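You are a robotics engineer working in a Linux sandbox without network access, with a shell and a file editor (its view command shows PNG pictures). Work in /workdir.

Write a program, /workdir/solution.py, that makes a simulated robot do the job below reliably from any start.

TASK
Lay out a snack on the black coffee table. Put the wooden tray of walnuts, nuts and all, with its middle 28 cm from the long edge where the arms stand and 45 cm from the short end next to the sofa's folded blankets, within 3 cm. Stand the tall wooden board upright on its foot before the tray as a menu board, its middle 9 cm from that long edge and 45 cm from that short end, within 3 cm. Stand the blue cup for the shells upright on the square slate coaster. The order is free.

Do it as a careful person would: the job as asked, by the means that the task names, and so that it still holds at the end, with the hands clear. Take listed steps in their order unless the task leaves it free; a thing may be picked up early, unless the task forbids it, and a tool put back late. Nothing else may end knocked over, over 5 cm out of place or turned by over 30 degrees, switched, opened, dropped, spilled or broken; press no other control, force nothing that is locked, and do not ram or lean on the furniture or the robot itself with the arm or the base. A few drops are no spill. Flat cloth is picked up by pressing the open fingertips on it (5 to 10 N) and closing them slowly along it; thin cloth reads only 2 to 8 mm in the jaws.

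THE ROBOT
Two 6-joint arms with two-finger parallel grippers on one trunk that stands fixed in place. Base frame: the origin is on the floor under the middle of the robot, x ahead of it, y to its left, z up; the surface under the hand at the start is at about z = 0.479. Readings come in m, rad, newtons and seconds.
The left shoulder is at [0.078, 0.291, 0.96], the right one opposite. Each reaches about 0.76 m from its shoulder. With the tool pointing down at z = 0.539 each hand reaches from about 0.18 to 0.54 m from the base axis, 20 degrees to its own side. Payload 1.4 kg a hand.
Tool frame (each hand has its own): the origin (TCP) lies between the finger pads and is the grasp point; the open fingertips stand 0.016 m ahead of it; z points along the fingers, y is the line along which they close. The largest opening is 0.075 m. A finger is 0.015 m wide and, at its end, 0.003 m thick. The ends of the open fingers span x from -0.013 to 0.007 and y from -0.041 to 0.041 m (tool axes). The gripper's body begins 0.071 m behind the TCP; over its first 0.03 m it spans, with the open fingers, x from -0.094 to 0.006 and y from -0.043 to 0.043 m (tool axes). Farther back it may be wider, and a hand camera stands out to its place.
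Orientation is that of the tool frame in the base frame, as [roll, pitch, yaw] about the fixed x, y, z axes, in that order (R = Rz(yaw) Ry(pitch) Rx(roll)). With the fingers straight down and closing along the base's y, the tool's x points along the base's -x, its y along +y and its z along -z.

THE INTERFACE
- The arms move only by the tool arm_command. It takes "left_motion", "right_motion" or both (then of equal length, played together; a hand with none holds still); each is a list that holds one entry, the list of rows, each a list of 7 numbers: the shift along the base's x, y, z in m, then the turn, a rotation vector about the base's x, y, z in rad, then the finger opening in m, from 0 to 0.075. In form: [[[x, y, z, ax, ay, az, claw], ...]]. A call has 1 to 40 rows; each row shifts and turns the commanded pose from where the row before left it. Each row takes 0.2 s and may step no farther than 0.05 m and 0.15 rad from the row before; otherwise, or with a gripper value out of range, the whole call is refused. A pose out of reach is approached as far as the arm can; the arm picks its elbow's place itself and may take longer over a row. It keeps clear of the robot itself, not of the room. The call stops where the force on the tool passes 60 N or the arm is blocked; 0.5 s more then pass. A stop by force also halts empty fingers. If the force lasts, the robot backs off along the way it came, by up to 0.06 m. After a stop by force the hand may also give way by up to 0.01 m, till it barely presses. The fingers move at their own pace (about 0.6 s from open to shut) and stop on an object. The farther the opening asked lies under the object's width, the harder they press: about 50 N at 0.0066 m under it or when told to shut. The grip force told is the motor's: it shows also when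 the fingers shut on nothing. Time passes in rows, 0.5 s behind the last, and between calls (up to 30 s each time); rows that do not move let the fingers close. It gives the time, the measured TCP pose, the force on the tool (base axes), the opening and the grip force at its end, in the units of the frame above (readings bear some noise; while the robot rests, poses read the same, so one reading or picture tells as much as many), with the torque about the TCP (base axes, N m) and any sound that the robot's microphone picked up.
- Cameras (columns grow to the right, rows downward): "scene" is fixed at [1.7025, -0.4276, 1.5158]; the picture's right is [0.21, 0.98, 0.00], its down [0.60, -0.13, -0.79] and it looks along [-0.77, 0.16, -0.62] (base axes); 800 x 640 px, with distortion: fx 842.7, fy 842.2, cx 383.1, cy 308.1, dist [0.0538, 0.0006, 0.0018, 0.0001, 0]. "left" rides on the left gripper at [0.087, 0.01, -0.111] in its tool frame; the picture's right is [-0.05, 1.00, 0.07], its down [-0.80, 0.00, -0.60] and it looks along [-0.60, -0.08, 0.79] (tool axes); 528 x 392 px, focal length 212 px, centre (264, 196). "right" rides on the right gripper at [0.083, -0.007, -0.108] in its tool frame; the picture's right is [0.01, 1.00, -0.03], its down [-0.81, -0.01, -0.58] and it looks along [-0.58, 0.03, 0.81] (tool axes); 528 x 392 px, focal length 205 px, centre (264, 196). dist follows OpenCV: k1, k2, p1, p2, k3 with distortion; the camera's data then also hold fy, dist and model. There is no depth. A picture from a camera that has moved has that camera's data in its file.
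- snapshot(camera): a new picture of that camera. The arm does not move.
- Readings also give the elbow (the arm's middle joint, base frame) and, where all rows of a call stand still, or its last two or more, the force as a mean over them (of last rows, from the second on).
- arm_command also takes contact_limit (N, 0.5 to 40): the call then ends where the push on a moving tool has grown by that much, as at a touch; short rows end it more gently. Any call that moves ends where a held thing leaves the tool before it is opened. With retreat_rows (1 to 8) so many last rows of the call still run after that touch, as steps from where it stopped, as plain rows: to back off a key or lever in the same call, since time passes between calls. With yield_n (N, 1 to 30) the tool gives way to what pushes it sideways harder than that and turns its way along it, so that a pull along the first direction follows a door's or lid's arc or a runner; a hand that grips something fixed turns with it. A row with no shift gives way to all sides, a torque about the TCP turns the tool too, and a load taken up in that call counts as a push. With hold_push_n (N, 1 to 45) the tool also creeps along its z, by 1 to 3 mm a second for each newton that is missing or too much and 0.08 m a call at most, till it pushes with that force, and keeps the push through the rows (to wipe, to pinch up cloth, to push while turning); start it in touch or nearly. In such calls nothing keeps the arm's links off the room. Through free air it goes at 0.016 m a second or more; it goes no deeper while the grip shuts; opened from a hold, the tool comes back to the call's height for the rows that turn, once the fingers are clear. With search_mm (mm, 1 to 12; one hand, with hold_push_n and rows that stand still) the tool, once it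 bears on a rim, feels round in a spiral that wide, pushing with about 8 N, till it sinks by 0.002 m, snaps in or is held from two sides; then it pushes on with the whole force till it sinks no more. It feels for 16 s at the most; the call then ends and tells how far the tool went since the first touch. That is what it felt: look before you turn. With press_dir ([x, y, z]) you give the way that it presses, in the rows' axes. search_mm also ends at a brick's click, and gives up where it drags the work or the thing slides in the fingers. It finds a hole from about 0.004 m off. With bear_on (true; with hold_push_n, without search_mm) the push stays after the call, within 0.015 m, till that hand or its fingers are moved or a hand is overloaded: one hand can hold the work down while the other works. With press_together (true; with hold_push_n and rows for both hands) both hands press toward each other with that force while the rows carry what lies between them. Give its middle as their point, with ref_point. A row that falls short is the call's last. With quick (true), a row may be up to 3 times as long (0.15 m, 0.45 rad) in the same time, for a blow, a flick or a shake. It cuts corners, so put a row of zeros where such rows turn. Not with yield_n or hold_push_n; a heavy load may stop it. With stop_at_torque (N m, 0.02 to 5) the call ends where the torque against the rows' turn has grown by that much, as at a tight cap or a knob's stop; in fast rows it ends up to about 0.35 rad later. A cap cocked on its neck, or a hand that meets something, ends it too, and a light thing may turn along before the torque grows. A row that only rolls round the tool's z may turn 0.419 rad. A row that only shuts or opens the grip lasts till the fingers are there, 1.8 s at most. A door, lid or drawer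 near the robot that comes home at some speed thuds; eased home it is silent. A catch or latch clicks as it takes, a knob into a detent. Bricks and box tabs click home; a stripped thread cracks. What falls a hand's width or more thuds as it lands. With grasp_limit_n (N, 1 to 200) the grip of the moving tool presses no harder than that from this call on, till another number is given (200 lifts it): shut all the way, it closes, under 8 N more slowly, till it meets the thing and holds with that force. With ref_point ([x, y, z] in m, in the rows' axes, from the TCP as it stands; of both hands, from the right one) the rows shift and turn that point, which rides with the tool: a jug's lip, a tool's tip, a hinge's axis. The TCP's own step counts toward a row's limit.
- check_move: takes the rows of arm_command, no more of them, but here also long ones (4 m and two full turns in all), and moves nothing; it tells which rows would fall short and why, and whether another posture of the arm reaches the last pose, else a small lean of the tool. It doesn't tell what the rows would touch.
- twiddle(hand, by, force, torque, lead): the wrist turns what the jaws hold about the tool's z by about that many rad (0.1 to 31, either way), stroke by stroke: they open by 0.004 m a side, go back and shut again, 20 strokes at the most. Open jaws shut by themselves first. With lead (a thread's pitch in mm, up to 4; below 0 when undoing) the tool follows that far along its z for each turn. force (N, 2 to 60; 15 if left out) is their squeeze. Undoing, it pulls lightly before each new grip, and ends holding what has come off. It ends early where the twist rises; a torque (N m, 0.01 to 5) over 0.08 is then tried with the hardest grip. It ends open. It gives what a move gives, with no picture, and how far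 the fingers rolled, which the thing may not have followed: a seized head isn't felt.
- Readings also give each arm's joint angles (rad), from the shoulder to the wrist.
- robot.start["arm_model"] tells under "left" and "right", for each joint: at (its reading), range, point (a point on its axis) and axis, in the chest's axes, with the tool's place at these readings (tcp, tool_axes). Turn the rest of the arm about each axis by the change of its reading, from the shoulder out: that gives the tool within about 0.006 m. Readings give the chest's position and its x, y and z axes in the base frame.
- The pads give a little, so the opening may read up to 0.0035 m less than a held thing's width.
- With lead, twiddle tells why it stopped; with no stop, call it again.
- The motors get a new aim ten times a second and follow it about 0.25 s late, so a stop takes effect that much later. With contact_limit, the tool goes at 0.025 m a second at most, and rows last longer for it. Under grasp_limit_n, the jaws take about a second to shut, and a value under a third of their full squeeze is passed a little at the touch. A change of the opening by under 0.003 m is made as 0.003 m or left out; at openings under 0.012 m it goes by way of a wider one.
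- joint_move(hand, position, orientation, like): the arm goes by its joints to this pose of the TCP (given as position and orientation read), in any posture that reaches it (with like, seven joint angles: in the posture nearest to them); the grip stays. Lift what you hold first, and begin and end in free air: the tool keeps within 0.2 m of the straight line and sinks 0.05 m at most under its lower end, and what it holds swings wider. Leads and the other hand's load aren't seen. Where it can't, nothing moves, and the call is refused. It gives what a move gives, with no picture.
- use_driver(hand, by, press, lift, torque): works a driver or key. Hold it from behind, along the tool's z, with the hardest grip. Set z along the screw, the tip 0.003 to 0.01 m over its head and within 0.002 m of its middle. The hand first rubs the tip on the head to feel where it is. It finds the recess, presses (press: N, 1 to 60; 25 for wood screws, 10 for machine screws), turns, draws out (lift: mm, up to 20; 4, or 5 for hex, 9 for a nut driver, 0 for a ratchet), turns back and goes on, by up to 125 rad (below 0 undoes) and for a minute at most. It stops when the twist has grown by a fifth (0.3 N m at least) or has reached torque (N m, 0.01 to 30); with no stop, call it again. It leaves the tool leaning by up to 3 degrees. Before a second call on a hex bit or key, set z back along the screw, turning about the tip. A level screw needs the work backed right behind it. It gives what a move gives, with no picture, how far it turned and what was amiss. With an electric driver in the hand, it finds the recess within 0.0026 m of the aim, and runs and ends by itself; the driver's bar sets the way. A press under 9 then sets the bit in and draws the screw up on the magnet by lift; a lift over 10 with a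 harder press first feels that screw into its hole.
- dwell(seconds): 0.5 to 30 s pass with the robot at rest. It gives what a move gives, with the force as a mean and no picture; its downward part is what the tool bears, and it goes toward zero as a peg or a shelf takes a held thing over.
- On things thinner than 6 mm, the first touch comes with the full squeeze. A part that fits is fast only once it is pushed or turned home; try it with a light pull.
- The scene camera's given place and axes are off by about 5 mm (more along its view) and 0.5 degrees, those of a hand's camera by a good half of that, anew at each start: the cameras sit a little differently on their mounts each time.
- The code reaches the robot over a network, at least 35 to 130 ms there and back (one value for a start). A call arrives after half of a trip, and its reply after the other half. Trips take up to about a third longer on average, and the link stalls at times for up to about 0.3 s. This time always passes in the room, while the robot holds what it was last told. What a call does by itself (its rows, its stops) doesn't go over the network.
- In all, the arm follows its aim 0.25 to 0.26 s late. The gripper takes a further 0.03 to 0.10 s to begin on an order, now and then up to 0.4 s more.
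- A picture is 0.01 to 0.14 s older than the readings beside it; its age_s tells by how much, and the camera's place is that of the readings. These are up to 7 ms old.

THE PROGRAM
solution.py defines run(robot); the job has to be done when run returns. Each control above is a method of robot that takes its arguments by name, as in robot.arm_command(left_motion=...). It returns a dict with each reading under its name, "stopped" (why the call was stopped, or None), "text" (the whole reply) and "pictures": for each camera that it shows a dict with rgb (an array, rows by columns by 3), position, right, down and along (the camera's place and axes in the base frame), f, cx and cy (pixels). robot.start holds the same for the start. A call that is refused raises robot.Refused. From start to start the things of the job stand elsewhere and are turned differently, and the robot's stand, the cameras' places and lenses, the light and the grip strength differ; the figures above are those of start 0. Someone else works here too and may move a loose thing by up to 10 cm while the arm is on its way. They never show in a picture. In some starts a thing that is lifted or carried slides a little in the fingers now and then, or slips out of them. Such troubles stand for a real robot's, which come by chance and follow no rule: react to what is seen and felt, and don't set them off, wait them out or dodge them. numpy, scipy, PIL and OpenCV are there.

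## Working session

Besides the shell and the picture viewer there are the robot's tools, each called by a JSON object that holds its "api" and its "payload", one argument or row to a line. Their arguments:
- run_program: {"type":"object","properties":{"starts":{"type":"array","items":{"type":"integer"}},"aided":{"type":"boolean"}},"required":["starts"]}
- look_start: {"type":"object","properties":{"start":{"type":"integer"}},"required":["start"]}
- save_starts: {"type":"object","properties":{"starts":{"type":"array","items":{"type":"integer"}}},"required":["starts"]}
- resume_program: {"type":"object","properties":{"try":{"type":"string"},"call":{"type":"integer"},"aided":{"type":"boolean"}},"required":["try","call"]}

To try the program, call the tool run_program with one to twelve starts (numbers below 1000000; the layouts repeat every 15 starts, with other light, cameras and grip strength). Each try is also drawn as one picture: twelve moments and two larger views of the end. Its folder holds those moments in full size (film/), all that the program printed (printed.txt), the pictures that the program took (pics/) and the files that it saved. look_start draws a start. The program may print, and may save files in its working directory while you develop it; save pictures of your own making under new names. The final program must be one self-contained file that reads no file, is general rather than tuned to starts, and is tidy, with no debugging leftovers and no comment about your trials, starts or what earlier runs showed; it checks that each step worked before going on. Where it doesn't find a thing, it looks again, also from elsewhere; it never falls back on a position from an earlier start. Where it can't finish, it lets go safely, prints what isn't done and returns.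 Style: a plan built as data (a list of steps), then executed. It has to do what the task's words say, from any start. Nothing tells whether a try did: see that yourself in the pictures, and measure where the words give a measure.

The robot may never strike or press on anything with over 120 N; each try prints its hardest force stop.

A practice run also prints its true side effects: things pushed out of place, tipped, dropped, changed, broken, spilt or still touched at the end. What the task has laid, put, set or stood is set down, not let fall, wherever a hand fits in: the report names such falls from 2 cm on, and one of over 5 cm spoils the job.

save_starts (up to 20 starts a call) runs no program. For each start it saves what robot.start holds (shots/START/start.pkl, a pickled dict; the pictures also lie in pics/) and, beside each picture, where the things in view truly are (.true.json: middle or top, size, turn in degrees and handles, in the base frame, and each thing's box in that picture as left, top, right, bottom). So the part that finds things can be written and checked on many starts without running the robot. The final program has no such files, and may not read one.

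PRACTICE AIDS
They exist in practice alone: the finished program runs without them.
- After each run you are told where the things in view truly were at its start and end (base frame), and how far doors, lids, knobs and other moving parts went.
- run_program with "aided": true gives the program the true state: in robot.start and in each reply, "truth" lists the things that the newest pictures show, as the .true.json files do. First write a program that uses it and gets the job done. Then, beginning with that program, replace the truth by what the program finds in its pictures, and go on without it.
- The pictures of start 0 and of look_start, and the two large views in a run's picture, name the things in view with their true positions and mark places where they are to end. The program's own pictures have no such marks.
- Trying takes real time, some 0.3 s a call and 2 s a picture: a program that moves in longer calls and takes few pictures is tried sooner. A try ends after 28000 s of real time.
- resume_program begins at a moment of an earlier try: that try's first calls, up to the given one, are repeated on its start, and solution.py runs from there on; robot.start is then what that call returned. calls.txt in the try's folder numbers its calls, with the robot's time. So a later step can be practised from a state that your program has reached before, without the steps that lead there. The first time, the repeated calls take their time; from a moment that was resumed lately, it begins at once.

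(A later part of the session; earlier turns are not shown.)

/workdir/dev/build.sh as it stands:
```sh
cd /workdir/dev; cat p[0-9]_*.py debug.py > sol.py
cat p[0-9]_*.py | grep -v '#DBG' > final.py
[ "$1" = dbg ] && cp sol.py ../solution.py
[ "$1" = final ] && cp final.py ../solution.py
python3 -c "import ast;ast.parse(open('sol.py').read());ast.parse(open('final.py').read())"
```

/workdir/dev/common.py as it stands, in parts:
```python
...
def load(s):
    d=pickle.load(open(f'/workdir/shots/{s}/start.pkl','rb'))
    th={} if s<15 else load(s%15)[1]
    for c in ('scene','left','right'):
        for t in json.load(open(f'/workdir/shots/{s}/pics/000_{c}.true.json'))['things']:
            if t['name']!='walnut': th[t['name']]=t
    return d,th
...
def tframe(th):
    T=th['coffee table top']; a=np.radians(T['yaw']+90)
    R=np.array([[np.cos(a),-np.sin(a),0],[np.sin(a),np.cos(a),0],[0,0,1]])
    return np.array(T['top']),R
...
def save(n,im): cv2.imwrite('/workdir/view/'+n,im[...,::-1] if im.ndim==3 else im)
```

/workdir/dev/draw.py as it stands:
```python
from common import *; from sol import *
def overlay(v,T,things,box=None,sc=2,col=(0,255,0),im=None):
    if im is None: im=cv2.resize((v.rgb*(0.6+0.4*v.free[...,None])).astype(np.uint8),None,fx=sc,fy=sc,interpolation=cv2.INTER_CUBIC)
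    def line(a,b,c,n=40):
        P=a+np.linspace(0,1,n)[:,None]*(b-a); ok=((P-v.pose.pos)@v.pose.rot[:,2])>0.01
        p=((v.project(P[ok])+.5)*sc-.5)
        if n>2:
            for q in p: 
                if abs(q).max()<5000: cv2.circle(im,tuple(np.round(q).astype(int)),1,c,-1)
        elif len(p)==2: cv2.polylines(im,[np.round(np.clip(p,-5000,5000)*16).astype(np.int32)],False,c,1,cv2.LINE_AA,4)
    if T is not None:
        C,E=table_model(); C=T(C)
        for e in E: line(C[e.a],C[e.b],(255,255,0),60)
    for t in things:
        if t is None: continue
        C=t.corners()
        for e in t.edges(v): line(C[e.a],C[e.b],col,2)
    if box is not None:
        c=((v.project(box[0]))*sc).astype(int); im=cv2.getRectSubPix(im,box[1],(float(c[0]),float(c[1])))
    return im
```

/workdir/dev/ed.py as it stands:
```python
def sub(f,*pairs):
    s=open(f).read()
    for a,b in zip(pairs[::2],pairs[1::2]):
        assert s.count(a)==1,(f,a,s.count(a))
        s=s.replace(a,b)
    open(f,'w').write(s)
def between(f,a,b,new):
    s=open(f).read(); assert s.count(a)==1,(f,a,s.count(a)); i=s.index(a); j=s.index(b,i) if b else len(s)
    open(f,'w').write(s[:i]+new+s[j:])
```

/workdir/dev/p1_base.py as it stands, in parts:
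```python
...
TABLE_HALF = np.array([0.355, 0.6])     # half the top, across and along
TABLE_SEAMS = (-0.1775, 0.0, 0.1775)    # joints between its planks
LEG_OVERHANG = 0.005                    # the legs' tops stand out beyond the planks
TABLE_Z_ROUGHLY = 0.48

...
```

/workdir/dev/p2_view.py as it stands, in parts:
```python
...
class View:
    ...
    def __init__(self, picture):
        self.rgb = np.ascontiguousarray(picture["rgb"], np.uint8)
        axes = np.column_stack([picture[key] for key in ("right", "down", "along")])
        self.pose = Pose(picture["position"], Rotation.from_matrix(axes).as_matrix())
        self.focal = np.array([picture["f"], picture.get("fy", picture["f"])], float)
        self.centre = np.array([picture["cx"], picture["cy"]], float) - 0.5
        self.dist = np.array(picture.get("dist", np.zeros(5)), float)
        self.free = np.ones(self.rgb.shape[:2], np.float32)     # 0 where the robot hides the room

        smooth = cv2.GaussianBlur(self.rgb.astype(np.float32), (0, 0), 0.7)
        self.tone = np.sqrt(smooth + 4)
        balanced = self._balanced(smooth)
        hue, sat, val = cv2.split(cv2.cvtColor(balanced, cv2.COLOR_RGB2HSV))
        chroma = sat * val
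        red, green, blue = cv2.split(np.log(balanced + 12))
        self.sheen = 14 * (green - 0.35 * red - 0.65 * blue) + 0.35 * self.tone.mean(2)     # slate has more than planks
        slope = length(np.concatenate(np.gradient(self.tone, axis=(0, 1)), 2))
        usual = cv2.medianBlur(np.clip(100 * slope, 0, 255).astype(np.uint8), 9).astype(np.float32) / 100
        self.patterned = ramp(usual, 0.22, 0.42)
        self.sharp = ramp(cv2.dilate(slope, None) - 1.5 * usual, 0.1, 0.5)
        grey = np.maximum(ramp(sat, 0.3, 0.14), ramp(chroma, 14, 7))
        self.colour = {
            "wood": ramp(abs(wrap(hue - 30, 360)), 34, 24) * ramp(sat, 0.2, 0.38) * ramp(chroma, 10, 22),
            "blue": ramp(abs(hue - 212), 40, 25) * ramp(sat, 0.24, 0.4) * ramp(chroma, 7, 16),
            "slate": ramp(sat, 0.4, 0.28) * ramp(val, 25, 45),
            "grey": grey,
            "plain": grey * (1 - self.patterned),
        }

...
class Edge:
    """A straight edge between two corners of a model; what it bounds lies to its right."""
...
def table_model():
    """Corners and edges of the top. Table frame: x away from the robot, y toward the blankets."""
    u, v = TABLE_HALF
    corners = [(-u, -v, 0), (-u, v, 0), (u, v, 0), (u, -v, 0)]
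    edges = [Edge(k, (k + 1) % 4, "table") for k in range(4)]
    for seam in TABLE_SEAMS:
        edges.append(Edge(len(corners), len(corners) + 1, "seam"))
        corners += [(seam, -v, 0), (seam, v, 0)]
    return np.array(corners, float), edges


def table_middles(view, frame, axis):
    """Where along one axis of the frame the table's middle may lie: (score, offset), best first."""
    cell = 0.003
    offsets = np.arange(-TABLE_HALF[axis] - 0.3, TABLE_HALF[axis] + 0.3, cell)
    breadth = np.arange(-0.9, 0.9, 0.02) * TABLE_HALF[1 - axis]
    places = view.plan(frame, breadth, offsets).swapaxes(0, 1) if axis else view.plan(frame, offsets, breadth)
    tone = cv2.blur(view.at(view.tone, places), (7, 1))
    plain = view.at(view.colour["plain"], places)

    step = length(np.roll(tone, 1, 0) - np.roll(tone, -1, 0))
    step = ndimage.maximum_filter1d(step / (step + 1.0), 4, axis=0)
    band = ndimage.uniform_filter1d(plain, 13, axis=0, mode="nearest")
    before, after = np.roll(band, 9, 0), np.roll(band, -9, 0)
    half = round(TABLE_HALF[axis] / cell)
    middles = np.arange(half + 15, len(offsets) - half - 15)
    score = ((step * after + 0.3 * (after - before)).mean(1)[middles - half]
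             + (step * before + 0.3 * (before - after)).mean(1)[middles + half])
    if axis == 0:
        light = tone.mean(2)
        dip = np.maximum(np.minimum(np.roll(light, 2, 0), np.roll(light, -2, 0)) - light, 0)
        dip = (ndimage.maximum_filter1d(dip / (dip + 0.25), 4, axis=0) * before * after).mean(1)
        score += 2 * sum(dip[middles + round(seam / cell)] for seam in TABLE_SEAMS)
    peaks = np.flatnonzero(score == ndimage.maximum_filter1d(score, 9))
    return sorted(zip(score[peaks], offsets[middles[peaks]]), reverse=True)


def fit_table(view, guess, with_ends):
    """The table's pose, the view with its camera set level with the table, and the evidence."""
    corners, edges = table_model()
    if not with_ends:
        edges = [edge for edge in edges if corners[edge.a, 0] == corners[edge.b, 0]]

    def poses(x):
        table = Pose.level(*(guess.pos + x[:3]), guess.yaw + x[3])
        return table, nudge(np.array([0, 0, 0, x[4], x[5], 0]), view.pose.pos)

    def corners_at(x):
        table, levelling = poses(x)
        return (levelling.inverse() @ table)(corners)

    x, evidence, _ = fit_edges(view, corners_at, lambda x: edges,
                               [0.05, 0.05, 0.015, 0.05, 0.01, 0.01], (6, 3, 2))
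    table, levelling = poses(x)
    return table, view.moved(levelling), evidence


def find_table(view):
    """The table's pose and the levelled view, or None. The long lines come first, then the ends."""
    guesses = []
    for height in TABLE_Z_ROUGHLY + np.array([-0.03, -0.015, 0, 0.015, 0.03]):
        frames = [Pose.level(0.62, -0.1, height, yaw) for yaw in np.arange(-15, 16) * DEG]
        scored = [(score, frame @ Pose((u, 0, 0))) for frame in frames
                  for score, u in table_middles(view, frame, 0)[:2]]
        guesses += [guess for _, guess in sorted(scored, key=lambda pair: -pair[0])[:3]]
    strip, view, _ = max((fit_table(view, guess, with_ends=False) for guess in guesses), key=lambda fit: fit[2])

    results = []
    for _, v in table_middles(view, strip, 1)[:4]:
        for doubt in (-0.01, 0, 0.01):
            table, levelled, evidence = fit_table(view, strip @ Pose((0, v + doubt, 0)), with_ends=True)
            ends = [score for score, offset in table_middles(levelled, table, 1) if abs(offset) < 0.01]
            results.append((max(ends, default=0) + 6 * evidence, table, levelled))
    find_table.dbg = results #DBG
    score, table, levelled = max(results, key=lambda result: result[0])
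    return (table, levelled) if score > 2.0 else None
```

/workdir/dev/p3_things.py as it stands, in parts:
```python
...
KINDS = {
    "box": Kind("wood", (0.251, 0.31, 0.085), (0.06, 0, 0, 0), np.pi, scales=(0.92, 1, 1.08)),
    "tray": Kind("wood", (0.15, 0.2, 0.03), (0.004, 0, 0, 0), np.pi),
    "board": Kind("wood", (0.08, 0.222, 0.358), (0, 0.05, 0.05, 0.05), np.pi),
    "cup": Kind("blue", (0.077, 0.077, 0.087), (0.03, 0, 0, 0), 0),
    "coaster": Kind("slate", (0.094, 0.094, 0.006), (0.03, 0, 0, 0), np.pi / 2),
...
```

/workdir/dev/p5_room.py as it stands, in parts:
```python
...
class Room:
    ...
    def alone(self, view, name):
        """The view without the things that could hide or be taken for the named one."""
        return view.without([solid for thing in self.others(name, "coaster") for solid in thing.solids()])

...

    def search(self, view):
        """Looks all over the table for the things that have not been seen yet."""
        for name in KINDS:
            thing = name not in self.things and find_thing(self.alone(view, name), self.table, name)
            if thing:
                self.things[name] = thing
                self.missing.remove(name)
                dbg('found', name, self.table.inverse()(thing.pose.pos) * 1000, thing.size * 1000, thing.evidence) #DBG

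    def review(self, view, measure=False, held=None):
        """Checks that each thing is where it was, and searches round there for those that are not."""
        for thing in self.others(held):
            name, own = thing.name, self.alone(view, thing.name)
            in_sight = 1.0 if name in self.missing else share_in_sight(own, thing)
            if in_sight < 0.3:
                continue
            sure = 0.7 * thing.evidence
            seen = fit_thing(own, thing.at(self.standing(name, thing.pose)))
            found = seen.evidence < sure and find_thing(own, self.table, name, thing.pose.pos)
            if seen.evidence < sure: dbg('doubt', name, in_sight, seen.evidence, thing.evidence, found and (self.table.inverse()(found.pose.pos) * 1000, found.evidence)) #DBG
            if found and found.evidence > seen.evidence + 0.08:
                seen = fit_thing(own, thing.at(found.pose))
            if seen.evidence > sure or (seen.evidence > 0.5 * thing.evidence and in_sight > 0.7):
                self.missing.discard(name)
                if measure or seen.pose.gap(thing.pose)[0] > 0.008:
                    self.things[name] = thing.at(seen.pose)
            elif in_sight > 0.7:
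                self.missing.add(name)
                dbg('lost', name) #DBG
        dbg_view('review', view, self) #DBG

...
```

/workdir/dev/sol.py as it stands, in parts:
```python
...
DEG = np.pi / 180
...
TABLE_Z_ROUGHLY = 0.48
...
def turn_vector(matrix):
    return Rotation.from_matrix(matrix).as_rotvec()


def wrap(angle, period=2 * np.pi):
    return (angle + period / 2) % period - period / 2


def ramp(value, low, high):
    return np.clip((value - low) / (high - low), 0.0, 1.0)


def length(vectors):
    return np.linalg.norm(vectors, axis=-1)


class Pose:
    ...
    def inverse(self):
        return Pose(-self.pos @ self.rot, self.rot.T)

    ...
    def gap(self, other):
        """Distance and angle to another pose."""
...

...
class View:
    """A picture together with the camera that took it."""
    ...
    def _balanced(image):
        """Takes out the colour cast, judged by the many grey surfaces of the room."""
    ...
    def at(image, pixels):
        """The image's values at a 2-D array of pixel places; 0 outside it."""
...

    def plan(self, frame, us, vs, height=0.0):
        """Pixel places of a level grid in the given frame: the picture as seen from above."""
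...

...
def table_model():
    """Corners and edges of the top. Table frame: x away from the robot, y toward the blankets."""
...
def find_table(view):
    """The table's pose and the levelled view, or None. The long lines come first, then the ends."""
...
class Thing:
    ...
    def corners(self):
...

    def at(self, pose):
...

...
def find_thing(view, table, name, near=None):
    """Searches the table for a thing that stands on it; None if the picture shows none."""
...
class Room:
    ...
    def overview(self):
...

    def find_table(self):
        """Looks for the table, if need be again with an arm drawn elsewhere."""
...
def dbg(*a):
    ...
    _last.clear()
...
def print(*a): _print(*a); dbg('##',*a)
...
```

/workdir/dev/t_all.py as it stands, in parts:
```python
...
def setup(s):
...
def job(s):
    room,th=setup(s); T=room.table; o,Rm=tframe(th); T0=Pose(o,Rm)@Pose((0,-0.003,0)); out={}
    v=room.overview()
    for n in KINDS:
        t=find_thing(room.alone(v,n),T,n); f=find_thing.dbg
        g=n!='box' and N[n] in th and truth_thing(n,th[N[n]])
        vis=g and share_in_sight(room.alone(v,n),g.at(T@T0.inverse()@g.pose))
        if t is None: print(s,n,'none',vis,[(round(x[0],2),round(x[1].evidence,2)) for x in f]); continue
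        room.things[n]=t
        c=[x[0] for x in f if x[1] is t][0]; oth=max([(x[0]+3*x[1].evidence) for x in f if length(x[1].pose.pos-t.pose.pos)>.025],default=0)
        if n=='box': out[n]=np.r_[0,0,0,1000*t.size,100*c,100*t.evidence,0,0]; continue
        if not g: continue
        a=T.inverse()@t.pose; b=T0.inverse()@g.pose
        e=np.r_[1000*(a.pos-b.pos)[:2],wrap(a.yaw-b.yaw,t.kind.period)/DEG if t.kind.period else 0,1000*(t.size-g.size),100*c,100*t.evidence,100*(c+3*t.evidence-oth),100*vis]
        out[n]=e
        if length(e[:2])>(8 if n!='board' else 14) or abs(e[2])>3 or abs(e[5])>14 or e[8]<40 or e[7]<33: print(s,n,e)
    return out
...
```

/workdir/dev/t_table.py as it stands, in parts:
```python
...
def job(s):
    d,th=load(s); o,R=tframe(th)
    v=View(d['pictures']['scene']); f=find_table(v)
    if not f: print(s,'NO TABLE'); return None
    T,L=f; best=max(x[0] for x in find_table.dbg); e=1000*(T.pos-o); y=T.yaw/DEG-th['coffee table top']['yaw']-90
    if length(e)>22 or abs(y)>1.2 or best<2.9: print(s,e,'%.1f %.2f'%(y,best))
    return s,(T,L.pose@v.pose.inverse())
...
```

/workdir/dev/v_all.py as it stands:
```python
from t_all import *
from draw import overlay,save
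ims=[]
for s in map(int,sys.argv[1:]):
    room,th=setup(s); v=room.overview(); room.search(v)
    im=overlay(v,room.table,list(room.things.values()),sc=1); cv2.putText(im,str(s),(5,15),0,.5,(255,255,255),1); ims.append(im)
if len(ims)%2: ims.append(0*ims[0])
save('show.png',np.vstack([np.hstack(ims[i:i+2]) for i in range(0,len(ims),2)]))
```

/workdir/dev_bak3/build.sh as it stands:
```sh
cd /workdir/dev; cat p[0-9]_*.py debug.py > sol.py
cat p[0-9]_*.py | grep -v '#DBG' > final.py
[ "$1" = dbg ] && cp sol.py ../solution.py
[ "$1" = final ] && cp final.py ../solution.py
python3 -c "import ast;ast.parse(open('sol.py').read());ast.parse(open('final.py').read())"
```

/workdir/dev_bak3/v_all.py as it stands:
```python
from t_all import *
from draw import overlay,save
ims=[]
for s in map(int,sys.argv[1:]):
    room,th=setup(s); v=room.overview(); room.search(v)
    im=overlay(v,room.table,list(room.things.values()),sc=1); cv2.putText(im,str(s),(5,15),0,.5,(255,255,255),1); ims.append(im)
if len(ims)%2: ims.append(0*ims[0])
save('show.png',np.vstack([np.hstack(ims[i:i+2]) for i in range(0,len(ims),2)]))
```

View /workdir/view/show.png

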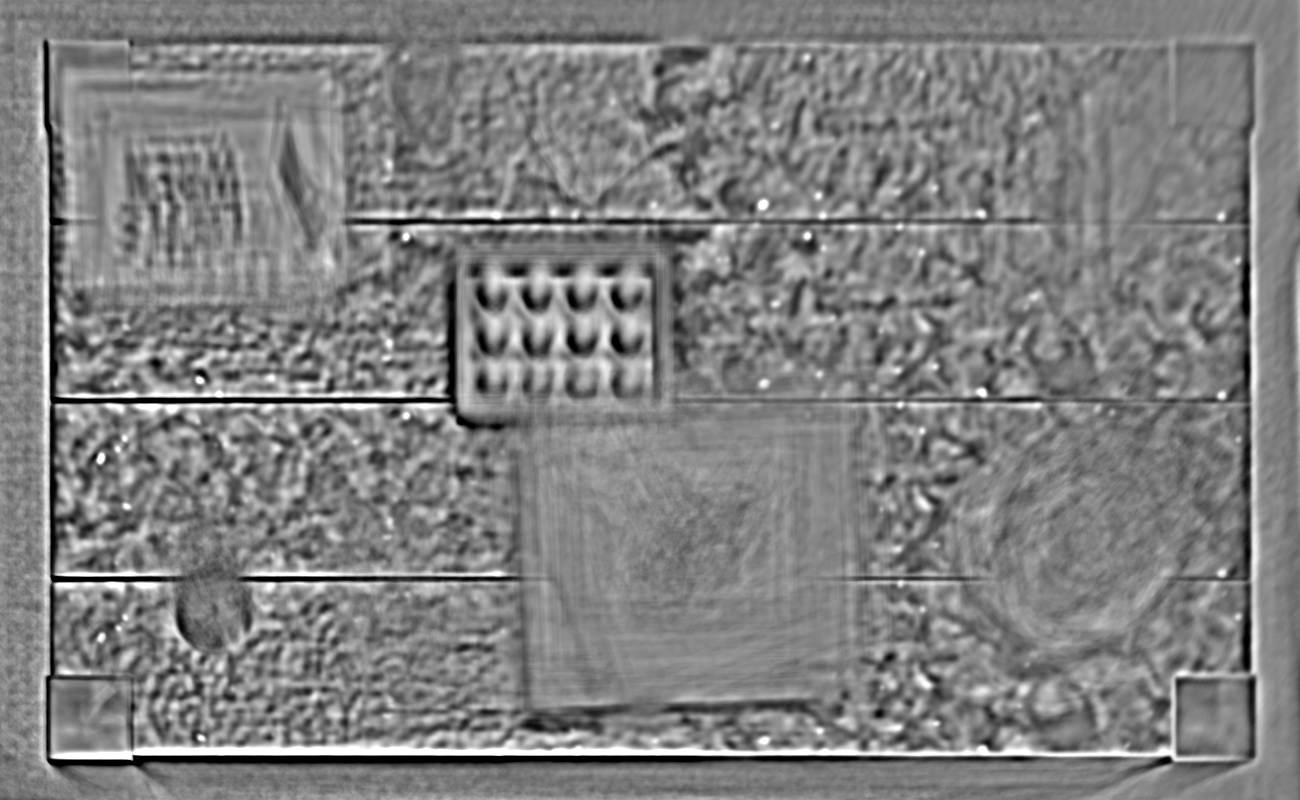

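```bash
cd /workdir/dev && cat > t_end2.py <<'E'
from common import *; from sol import *; from builtins import print
for s in map(int,sys.argv[1:]):
    d,th=load(s); o,R=tframe(th)
    v=View(d['pictures']['scene']); f=find_table(v)
    print(s,v.pose.pos)
    for sc,T,L in sorted(find_table.dbg,key=lambda r:-r[0])[:8]: print('  ',round(sc,2),1000*(T.pos-o))
E
OMP_NUM_THREADS=1 python3 t_end2.py 122 63 3
```

```text
122 [0.1 0.8 1.3]
   3.11 [ 6.6 35.5 10.7]
   3.09 [ 4.1 26.7  1.1]
   3.08 [3.1 3.7 2. ]
   3.08 [3.1 3.8 1.7]
   2.88 [ 5.5 18.9  6.9]
   1.92 [ 11.  192.8  -4.8]
   1.92 [ 11.1 194.9  -5.3]
   1.91 [ 11.  192.   -5.4]
63 [ 1.7 -0.5  1.5]
   3.34 [ 9.6  5.5 27.7]
   3.32 [ 5.3  5.8 -5. ]
   2.58 [  -8.3 -184.    17.8]
   2.58 [  -8.2 -184.    18. ]
   2.57 [  -7.8 -183.7   18.5]
   2.57 [ 24.  192.4  17.6]
   2.56 [ 23.  186.7  15.5]
   2.51 [  -9.9 -201.3   17.2]
3 [ 1.1 -0.7  1.5]
   3.19 [-4.6  1.5 -5.8]
   3.19 [-4.7  1.5 -5.7]
   2.77 [  7.8  33.3 -18.9]
   2.31 [  -4.3 -141.8  -19.2]
   2.29 [  -9.8 -162.4  -14.9]
   2.29 [  -9.7 -162.6  -15.2]
   2.17 [  -9.5 -190.3  -18.1]
   2.17 [  -8.9 -189.6  -18.2]
```

```bash
cd /workdir/dev && cat > /tmp/e.py <<'E'
from ed import *
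sub('p1_base.py','''LEG_OVERHANG = 0.005                    # the legs' tops stand out beyond the planks
''','''LEG_CORNER = (0.277, 0.521)             # the inner corner of a leg's top, which shows among the planks
LEG_OVERHANG = 0.005                    # the legs' tops stand out beyond the planks
''')
sub('p2_view.py','''        corners += [(seam, -v, 0), (seam, v, 0)]
''','''        corners += [(seam, -v, 0), (seam, v, 0)]
    for signs in itertools.product((-1, 1), repeat=2):
        edges += [Edge(len(corners), len(corners) + k, "table") for k in (1, 2)]
        corners += [(*np.multiply(signs, corner), 0) for corner in (LEG_CORNER, (u, LEG_CORNER[1]), (LEG_CORNER[0], v))]
''',
'''    breadth = np.arange(-0.9, 0.9, 0.02) * TABLE_HALF[1 - axis]
''','''    breadth = np.arange(-0.96, 0.97, 0.02) * TABLE_HALF[1 - axis]
''',
'''        score += 2 * sum(dip[middles + round(seam / cell)] for seam in TABLE_SEAMS)
''','''        score += 2 * sum(dip[middles + round(seam / cell)] for seam in TABLE_SEAMS)
    else:
        legs = (step * before * after)[:, abs(breadth) > LEG_CORNER[0]].mean(1)
        score += sum(legs[middles + round(side * LEG_CORNER[1] / cell)] for side in (-1, 1))
''',
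'''        edges = [edge for edge in edges if corners[edge.a, 0] == corners[edge.b, 0]]
''','''        edges = [edge for edge in edges if corners[edge.a, 1] == -corners[edge.b, 1]]
''')
E
PYTHONPATH=. python3 /tmp/e.py && sh build.sh dbg && OMP_NUM_THREADS=1 python3 t_end2.py 122 63 3
```

```text
122 [0.1 0.8 1.3]
   3.43 [ 2.7  3.8 -0.7]
   3.42 [ 2.4  3.9 -0.6]
   3.25 [ 4.5 27.   1.5]
   3.01 [ 5.6 19.   5.7]
   3.0 [ 5.6 19.   5.1]
   2.79 [ 4.9 39.9  1.2]
   1.91 [  -4.  -100.    -1.9]
   1.83 [  -4.6 -120.2   -1.1]
63 [ 1.7 -0.5  1.5]
   3.52 [10.3  7.1 29.2]
   3.52 [10.   6.1 28.4]
   3.52 [ 5.5  6.2 -4.8]
   2.68 [ -0.7 -76.3   1.9]
   2.6 [   1.1 -103.    34.4]
   2.58 [ 24.  193.1  17.9]
   2.57 [ 22.9 187.2  16.2]
   2.56 [ 24.9 181.5  25.2]
3 [ 1.1 -0.7  1.5]
   3.8 [-4.1 -3.4 -8.3]
   3.79 [-4.7 -2.5 -7.9]
   2.59 [  4.1 -38.6 -19.8]
   2.31 [ -5.7 -77.5 -12.6]
   2.13 [ -1.8 -42.6 -14.6]
   2.01 [ 14.1 193.2 -14.3]
   2.0 [ 14.5 188.1 -14.9]
   1.99 [  7.6  31.8 -19. ]
```

```bash
cd /workdir/dev && cat > v_end2.py <<'E'
from common import *; from sol import *; from builtins import print
s=int(sys.argv[1]); d,th=load(s); o,R=tframe(th)
v=View(d['pictures']['scene']); f=find_table(v); ims=[]
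us=np.arange(-.40,.40,.0015); vs=np.arange(-.65,.65,.0015)
r=sorted(find_table.dbg,key=lambda r:-r[0])
for k in map(int,sys.argv[2:]):
    sc,T,L=r[k]; im=np.clip(L.at(L.tone,L.plan(T,us,vs))*20,0,255).astype(np.uint8)
    C,E=table_model()
    for e in E:
        for p in np.linspace(C[e.a],C[e.b],max(3,int(length(C[e.a]-C[e.b])/.05))): cv2.circle(im,(int(round((p[1]+.65)/.0015)),int(round((p[0]+.4)/.0015))),1,(255,255,0),-1)
    ims.append(im); print(sc,(T.pos-o)*1000,turn_vector(L.pose.rot@v.pose.rot.T)/DEG)
save('show.png',np.hstack(ims))
E
OMP_NUM_THREADS=1 python3 v_end2.py 63 0 2
```

```text
3.5235693 [10.3  7.1 29.2] [-0.5  0.9  0. ]
3.51756 [ 5.5  6.2 -4.8] [-0.3 -0.  -0. ]
```

View /workdir/view/show.png

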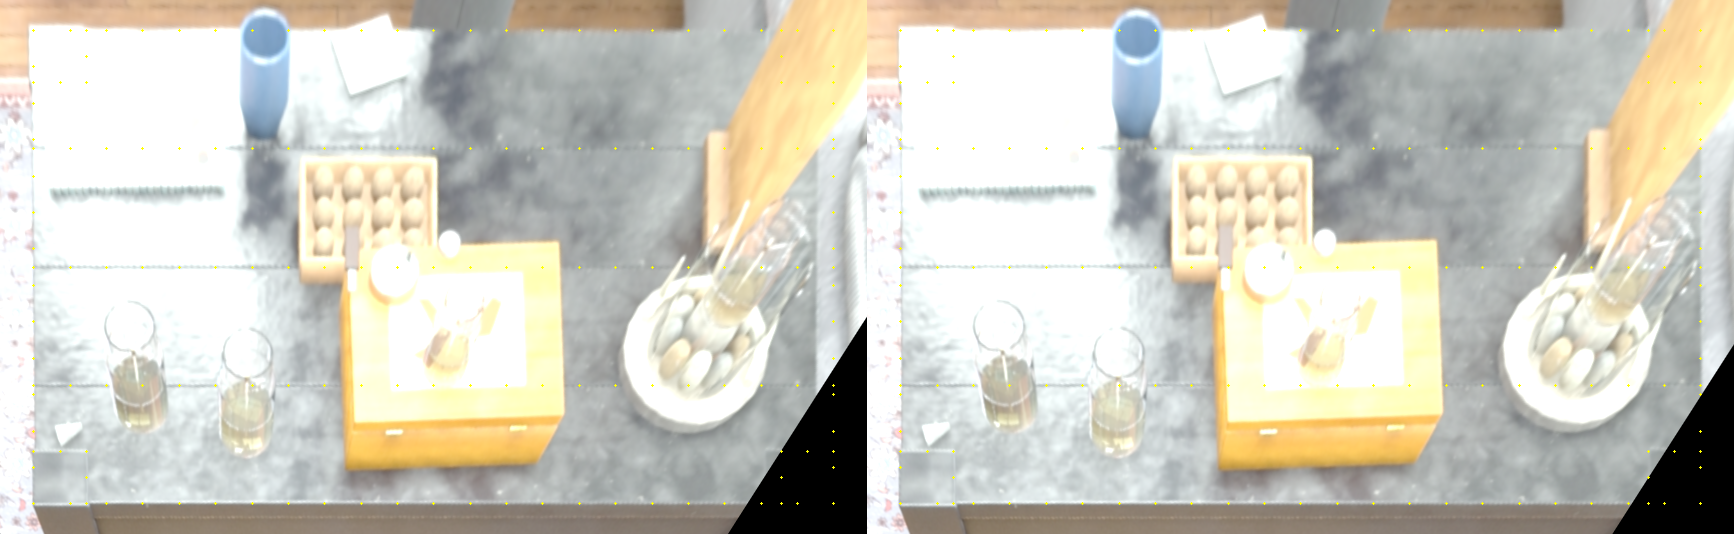

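```bash
cd /workdir/dev && cat > /tmp/e.py <<'E'
from ed import *
sub('p2_view.py','''            results.append((max(ends, default=0) + 6 * evidence, table, levelled))
''','''            oddness = ((table.pos[2] - TABLE_Z_ROUGHLY) / 0.07) ** 2
            results.append((max(ends, default=0) + 6 * evidence - oddness, table, levelled))
''')
sub('t_table.py','''if length(e)>22 or abs(y)>1.2 or best<2.9: print(s,e,'%.1f %.2f'%(y,best))''','''mg=best-max([x[0] for x in find_table.dbg if x[1].gap(T)[0]>.015],default=0)
    if length(e)>20 or abs(y)>1.2 or best<3.1 or mg<.15: print(s,e,'%.1f %.2f %.2f'%(y,best,mg))''')
E
PYTHONPATH=. python3 /tmp/e.py && sh build.sh dbg && cp tables.pkl tables_old.pkl && time OMP_NUM_THREADS=1 python3 t_table.py all
```

```text
10 [-22.    3.   -9.1] 0.5 4.21 1.46
22 [-12.6 -12.8 -10.1] 0.9 3.21 1.42
79 [-18.1  -3.9   8.1] -0.2 3.90 1.24
82 [  2.    1.1 -22.3] -0.2 3.44 1.36
118 [ -1.8 -10.  -18.3] -0.4 3.98 1.11
119 [  1.  -12.7   4.9] 0.6 4.49 0.06
126 [-15.3 -11.1 -11.4] -0.0 3.92 1.02
130 [-4.  10.9  7. ] -0.4 3.57 0.12
71 [-15.6  -3.2 -14.7] 0.2 3.82 0.47
113 [ -4.9 -13.  -16.3] 0.9 4.05 1.69
real	2m30.646s
user	4m53.588s
sys	0m0.946s
```

```bash
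cd /workdir/dev && OMP_NUM_THREADS=1 python3 t_end2.py 119 130 63 122 | grep -v "^   [12]\." ; cat > /tmp/e.py <<'E'
from ed import *
sub('p2_view.py','''        self.colour = {
            "wood": ramp(abs(wrap(hue - 30, 360)), 34, 24) * ramp(sat, 0.2, 0.38) * ramp(chroma, 10, 22),
''','''        wood = ramp(abs(wrap(hue - 30, 360)), 34, 24) * ramp(sat, 0.2, 0.38) * ramp(chroma, 10, 22)
        overexposed_wood = ramp(smooth[..., 0], 240, 250) * ramp(smooth[..., 2], 225, 205)
        self.colour = {
            "wood": np.maximum(wood, overexposed_wood * (1 - grey)),
''')
E
PYTHONPATH=. python3 /tmp/e.py && sh build.sh dbg && time OMP_NUM_THREADS=1 python3 t_all.py
```

```text
119 [ 1.3 -0.1  1.6]
   4.49 [  1.  -12.7   4.9]
   4.46 [  0.5 -14.7   4.8]
   4.42 [ 7.7 -4.9 -7.4]
   3.3 [ 4.4 18.6 -1.8]
   3.27 [ 9.5 32.8 -8.9]
   3.26 [ 6.  73.  -1.1]
   3.25 [ 8.5 76.  -4.4]
   3.21 [ 13.8  67.3 -13.1]
130 [1.5 0.  1.3]
   3.57 [-4.  10.9  7. ]
   3.44 [-3.9  5.9  0.2]
   3.44 [-3.4  2.2 -8.7]
63 [ 1.7 -0.5  1.5]
   3.52 [ 5.5  6.2 -4.8]
   3.25 [10.   6.1 28.4]
   3.24 [10.3  7.1 29.2]
122 [0.1 0.8 1.3]
   3.43 [ 2.7  3.8 -0.7]
   3.42 [ 2.4  3.9 -0.6]
   3.24 [ 4.5 27.   1.5]
   3.0 [ 5.6 19.   5.7]
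22 board [ -0.3   1.2  -0.5  -4.2   0.8  -5.8  77.8  52.4  25.4 100. ]
40 board [  3.9  -6.6  12.2  -4.3 -15.  -12.3  20.2  22.2  26.   55.9]
40 cup [ -1.   -3.3   0.   -0.6  -0.6  -0.6  26.2  27.3 108.3  99.9]
97 board [ -0.9  -1.   -0.2  -1.8   5.8 -19.6  62.9  50.5  14.1 100. ]
105 board [ -3.3   1.2   3.3   4.5 -13.2  -2.6  57.1  56.  104.7  96.1]
153 board [ -4.3   4.2   3.2   0.8  -7.    0.8  76.3  59.5 254.8 100. ]
157 board [  0.4   2.7   0.3  -2.6   4.3 -24.3  64.2  44.4   7.6 100. ]
13 tray [  3.2  -8.8   0.   -0.2  -0.3  -0.  100.   54.1 262.3 100. ]
59 board [  3.1   3.1  -0.3  -3.6   8.3 -25.5  63.8  46.3  76.4 100. ]
126 tray [-225.   656.6   51.8   -0.    -0.    -0.    54.2   23.6   29.4   88.7]
127 board [ -0.6   0.5   0.   -2.9   1.2 -15.9  61.6  49.7  29.5 100. ]
box 160 med [  0.    0.    0.  244.2 301.6  82.7  80.4  48.7   0.    0. ] 
   sd [ 0.   0.   0.  10.5 12.9  3.5  7.8  5.9  0.   0. ] 
   min [  0.    0.    0.  227.3 280.7  77.   35.8  25.9   0.    0. ]
tray 160 med [ -1.4  -0.5  -0.   -0.   -0.   -0.   75.1  68.9 175.1  88.5] 
   sd [17.7 51.8  4.1  0.1  0.1  0.  12.3  5.8 69.1 10.9] 
   min [-225.    -8.8   -0.5   -0.3   -0.4   -0.1   48.    23.6   29.4   56.8]
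board 160 med [ -1.6   2.4   0.1  -0.2  -1.5  -1.3  66.2  61.6 247.7 100. ] 
   sd [ 3.4  2.6  1.3  2.6  3.8  4.  10.6  5.6 83.5  6.3] 
   min [-13.2  -8.4  -1.9  -6.7 -15.  -25.5  20.2  22.2   7.6  55.9]
cup 160 med [ -0.4  -1.2   0.   -0.5  -0.5  -0.1  64.8  50.2 214.3  99.9] 
   sd [ 2.6  2.1  0.   1.2  1.2  1.3  7.9  5.5 22.5  3. ] 
   min [ -6.8  -7.    0.   -2.8  -2.8  -2.8  22.2  27.3 108.3  65.6]
coaster 160 med [ -0.9  -0.9  -0.2  -1.2  -1.2  -0.1  81.4  78.6 118.7  99.9] 
   sd [ 0.8  2.   0.6  1.1  1.1  0.1  8.9  5.2 26.7  3.7] 
   min [-4.1 -7.3 -1.9 -4.1 -4.1 -0.2 48.2 54.  42.9 75.1]
real	1m44.863s
user	3m19.299s
sys	0m3.131s
```

```bash
cd /workdir/dev && OMP_NUM_THREADS=1 python3 v_all.py 126 40 157 59
```

```text
(no output)
```

View /workdir/view/show.png

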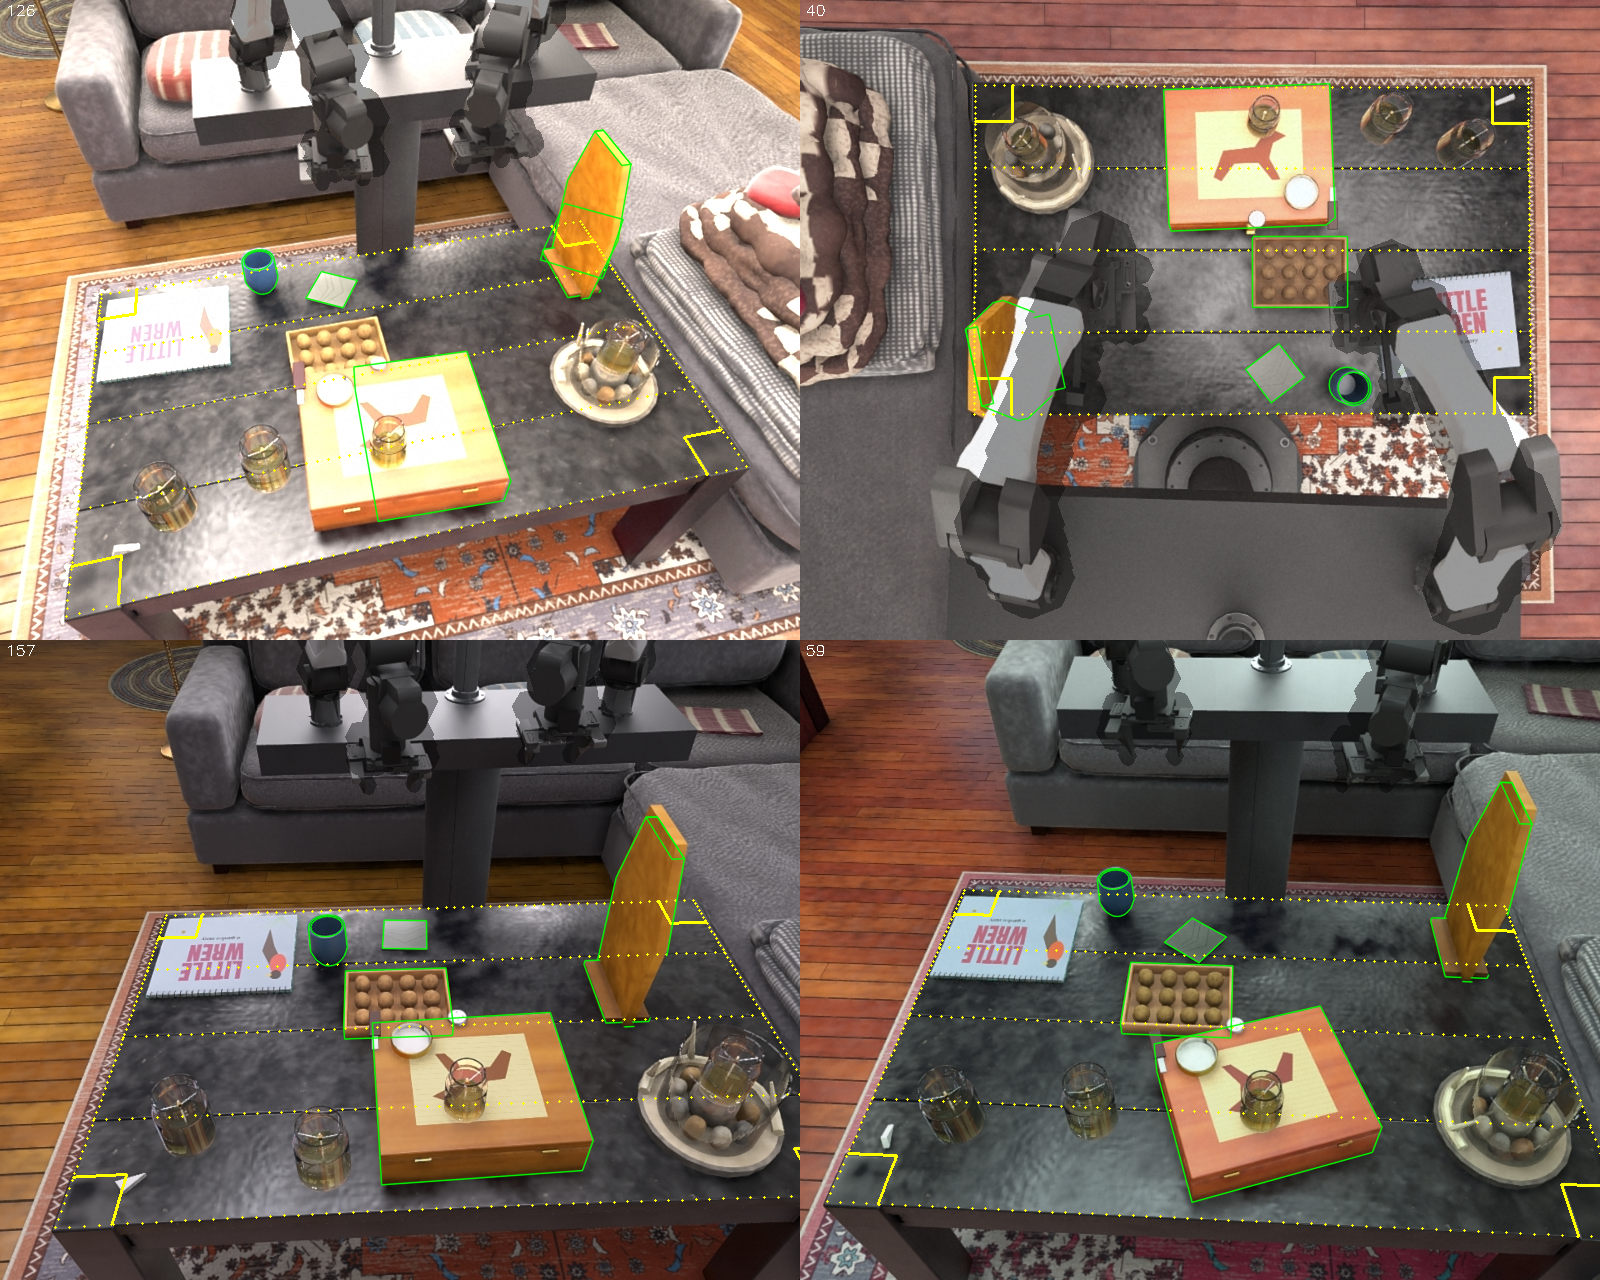

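```bash
cd /workdir/dev && cat > v_m.py <<'E'
from t_all import *
from draw import save
room,th=setup(int(sys.argv[1])); v=room.overview()
a=np.hstack([v.rgb[110:550,260:660],np.dstack([(255*v.colour['wood'][110:550,260:660]).astype(np.uint8)]*3)])
save('show.png',cv2.resize(a,None,fx=2,fy=2))
sm=cv2.GaussianBlur(v.rgb.astype(np.float32),(0,0),.7); b=cv2.cvtColor(v._balanced(sm),cv2.COLOR_RGB2HSV)
for x,y in ((400,490),(470,400),(320,450),(315,410),(330,490),(430,460),(330,325),(340,348),(600,200),(160,300),(330,290),(590,410)): print((x,y),v.rgb[y,x],b[y,x],v.colour['wood'][y,x])
for n in ('box','tray'):
    find_thing(v,room.table,n); print(n,[(round(float(c),2),round(t.evidence,2),(1000*room.table.inverse()(t.pose.pos))[:2].round().tolist(),round(t.pose.yaw/DEG)) for c,t in find_thing.dbg])
E
OMP_NUM_THREADS=1 python3 v_m.py 126
```

```text
(400, 490) [255 253 197] [ 79.2   0.2 256.5] 0.37489116
(470, 400) [254 254 173] [ 74.5   0.3 258.7] 0.9906957
(320, 450) [255 255 206] [ 84.6   0.2 258.6] 0.19886431
(315, 410) [255 255 205] [ 84.2   0.2 259.1] 0.23364311
(330, 490) [254 255 223] [103.7   0.1 258.8] 0.0
(430, 460) [255 255 255] [195.5   0.1 265.4] 0.0
(330, 325) [255 235 163] [ 53.4   0.3 235.5] 0.96874845
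(340, 348) [238 182 115] [ 37.2   0.5 224.8] 1.0
(600, 200) [240 139  31] [ 33.7   0.9 228.4] 1.0
(160, 300) [255 255 255] [196.9   0.1 265.7] 0.0
(330, 290) [226 220 199] [101.9   0.1 222.7] 0.0
(590, 410) [255 255 225] [104.5   0.1 258.7] 0.0
box [(0.59, 0.27, [179.0, 33.0], 88), (0.29, 0.11, [288.0, 36.0], 88), (0.61, 0.27, [179.0, 33.0], 88), (0.39, 0.18, [154.0, 11.0], 88), (0.2, 0.1, [151.0, -56.0], 88)]
tray [(0.54, 0.24, [-276.0, 564.0], 53), (0.54, 0.22, [-269.0, 559.0], 50), (0.54, 0.23, [-269.0, 559.0], 51), (0.54, 0.23, [-265.0, 556.0], 49), (0.54, 0.24, [-286.0, 574.0], 55), (0.42, 0.18, [-224.0, 519.0], 48)]
```

View /workdir/view/show.png

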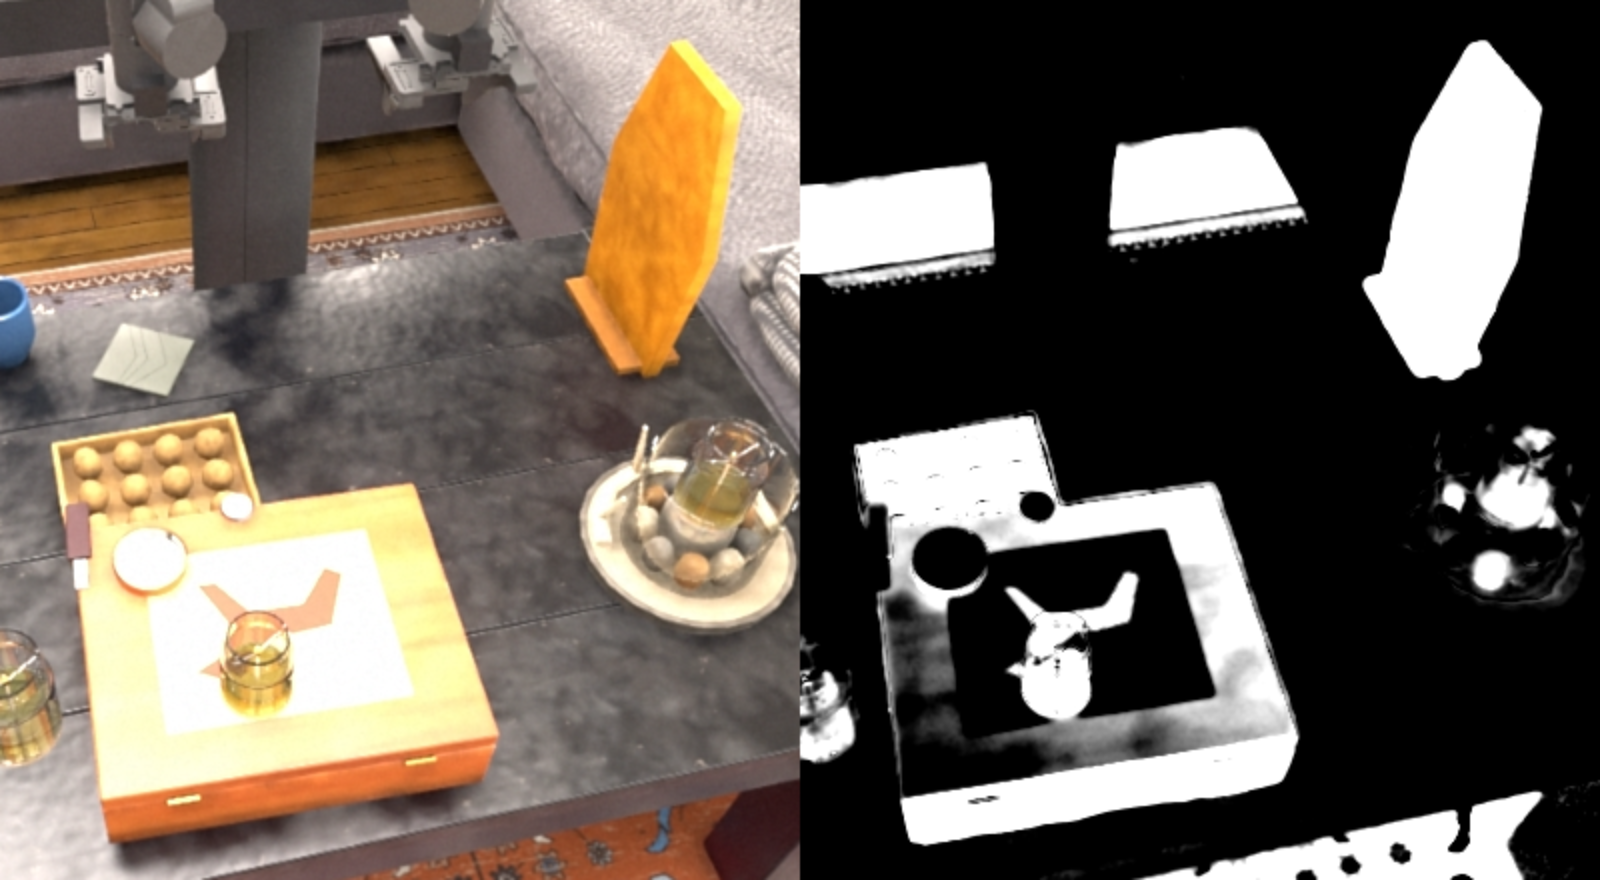

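```bash
cd /workdir/dev && cat > /tmp/e.py <<'E'
from ed import *
sub('p2_view.py','''        overexposed_wood = ramp(smooth[..., 0], 240, 250) * ramp(smooth[..., 2], 225, 205)
''','''        overexposed_wood = ramp(smooth[..., 0], 243, 251) * ramp(smooth[..., 2], 245, 210)
''','np.maximum(wood, overexposed_wood * (1 - grey))','np.maximum(wood, overexposed_wood)')
sub('p3_things.py','''(0, 0.05, 0.05, 0.05), np.pi),''','''(0, 0.05, 0.05, 0.05), np.pi, scales=(0.98, 1.05)),''')
between('p5_room.py','    def search(self, view):','    def review(','''    def search(self, view):
        """Looks all over the table for the things that have not been seen yet; the plain finds go first."""
        for least_evidence, name in itertools.product((0.35, 0.22), KINDS):
            thing = name not in self.things and find_thing(self.alone(view, name), self.table, name)
            if thing and thing.evidence > least_evidence:
                self.things[name] = thing
                self.missing.remove(name)
                dbg('found', name, self.table.inverse()(thing.pose.pos) * 1000, thing.size * 1000, thing.evidence) #DBG

''')
sub('t_all.py','''    for n in KINDS:
        t=find_thing(room.alone(v,n),T,n); f=find_thing.dbg
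''','''    for least,n in itertools.product((.35,.22),KINDS):
        if n in room.things: continue
        t=find_thing(room.alone(v,n),T,n); f=find_thing.dbg
        if t and t.evidence<least: t=None
        if t is None and least>.3: print(s,n,'second pass'); continue
''')
E
PYTHONPATH=. python3 /tmp/e.py && sh build.sh dbg && time OMP_NUM_THREADS=1 python3 t_all.py
```

```text
72 board [ -9.6   4.6  -1.3   3.2   7.   -3.9  65.9  56.3  38.6 100. ]
104 board [ -3.    6.1  -3.2  -1.3  10.2  -2.1  65.5  59.   40.  100. ]
111 board [-10.4   1.3  -3.4   5.2  10.2  -2.   65.5  62.6 153.4 100. ]
122 box second pass
131 board [ -3.3   1.2   3.3  -0.4 -11.4   0.4  73.8  61.5 103.2 100. ]
4 board [ -9.1   3.5  -3.2   5.6   6.9  -3.8  77.4  58.9 173.2 100. ]
13 tray [  3.2  -8.8   0.   -0.2  -0.3  -0.  100.   54.1 262.3 100. ]
40 board second pass
40 cup second pass
40 board none 0.5585771799087524 [(np.float32(0.27), 0.21), (np.float32(0.23), 0.15), (np.float32(0.15), 0.19), (np.float32(0.14), 0.19), (np.float32(0.12), 0.12), (np.float32(0.12), 0.13), (np.float32(0.12), 0.07)]
40 cup [ -1.   -3.3   0.   -0.6  -0.6  -0.6  26.2  27.3 108.3  99.9]
117 board [ -3.8   2.   -1.4   4.5   2.4  -1.2  66.1  60.7  36.9 100. ]
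153 board [ -4.9   5.3   3.9  -0.7  -8.    0.2  75.6  59.1 134.3 100. ]
box 160 med [  0.    0.    0.  244.2 301.6  82.7  81.7  52.4   0.    0. ] 
   sd [ 0.   0.   0.  10.5 13.   3.6  8.3  6.   0.   0. ] 
   min [  0.    0.    0.  236.3 291.9  80.   24.2  22.5   0.    0. ]
tray 160 med [ -1.4  -0.5  -0.   -0.   -0.   -0.   75.1  68.9 175.1  88.3] 
   sd [ 1.4  1.7  0.2  0.1  0.1  0.  12.4  4.6 69.4 11. ] 
   min [-3.9 -8.8 -0.5 -0.3 -0.4 -0.1 44.3 48.9 46.8 56.9]
board 159 med [ -2.7   3.1  -0.2   1.1   0.4  -1.7  65.6  61.3 232.7 100. ] 
   sd [ 3.6  2.7  1.1  3.   4.8  1.8  9.8  3.8 85.3  3.9] 
   min [-12.1  -7.9  -3.4  -8.1 -17.  -10.5  44.1  50.1  36.9  73. ]
cup 160 med [ -0.4  -1.2   0.   -0.5  -0.5  -0.1  64.8  50.2 214.3  99.9] 
   sd [ 2.6  2.1  0.   1.2  1.2  1.3  7.9  5.5 22.5  3. ] 
   min [ -6.8  -7.    0.   -2.8  -2.8  -2.8  22.2  27.3 108.3  65.6]
coaster 160 med [ -0.9  -0.9  -0.2  -1.2  -1.2  -0.1  81.4  78.6 118.7  99.9] 
   sd [ 0.8  2.   0.6  1.1  1.1  0.1  8.9  5.2 26.7  3.7] 
   min [-4.1 -7.3 -1.9 -4.1 -4.1 -0.2 48.2 54.  42.9 75.1]
real	2m1.667s
user	3m52.185s
sys	0m2.885s
```

```bash
cd /workdir && rm -rf dev_bak4 && cp -r dev dev_bak4
```

```text
(no output)
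```

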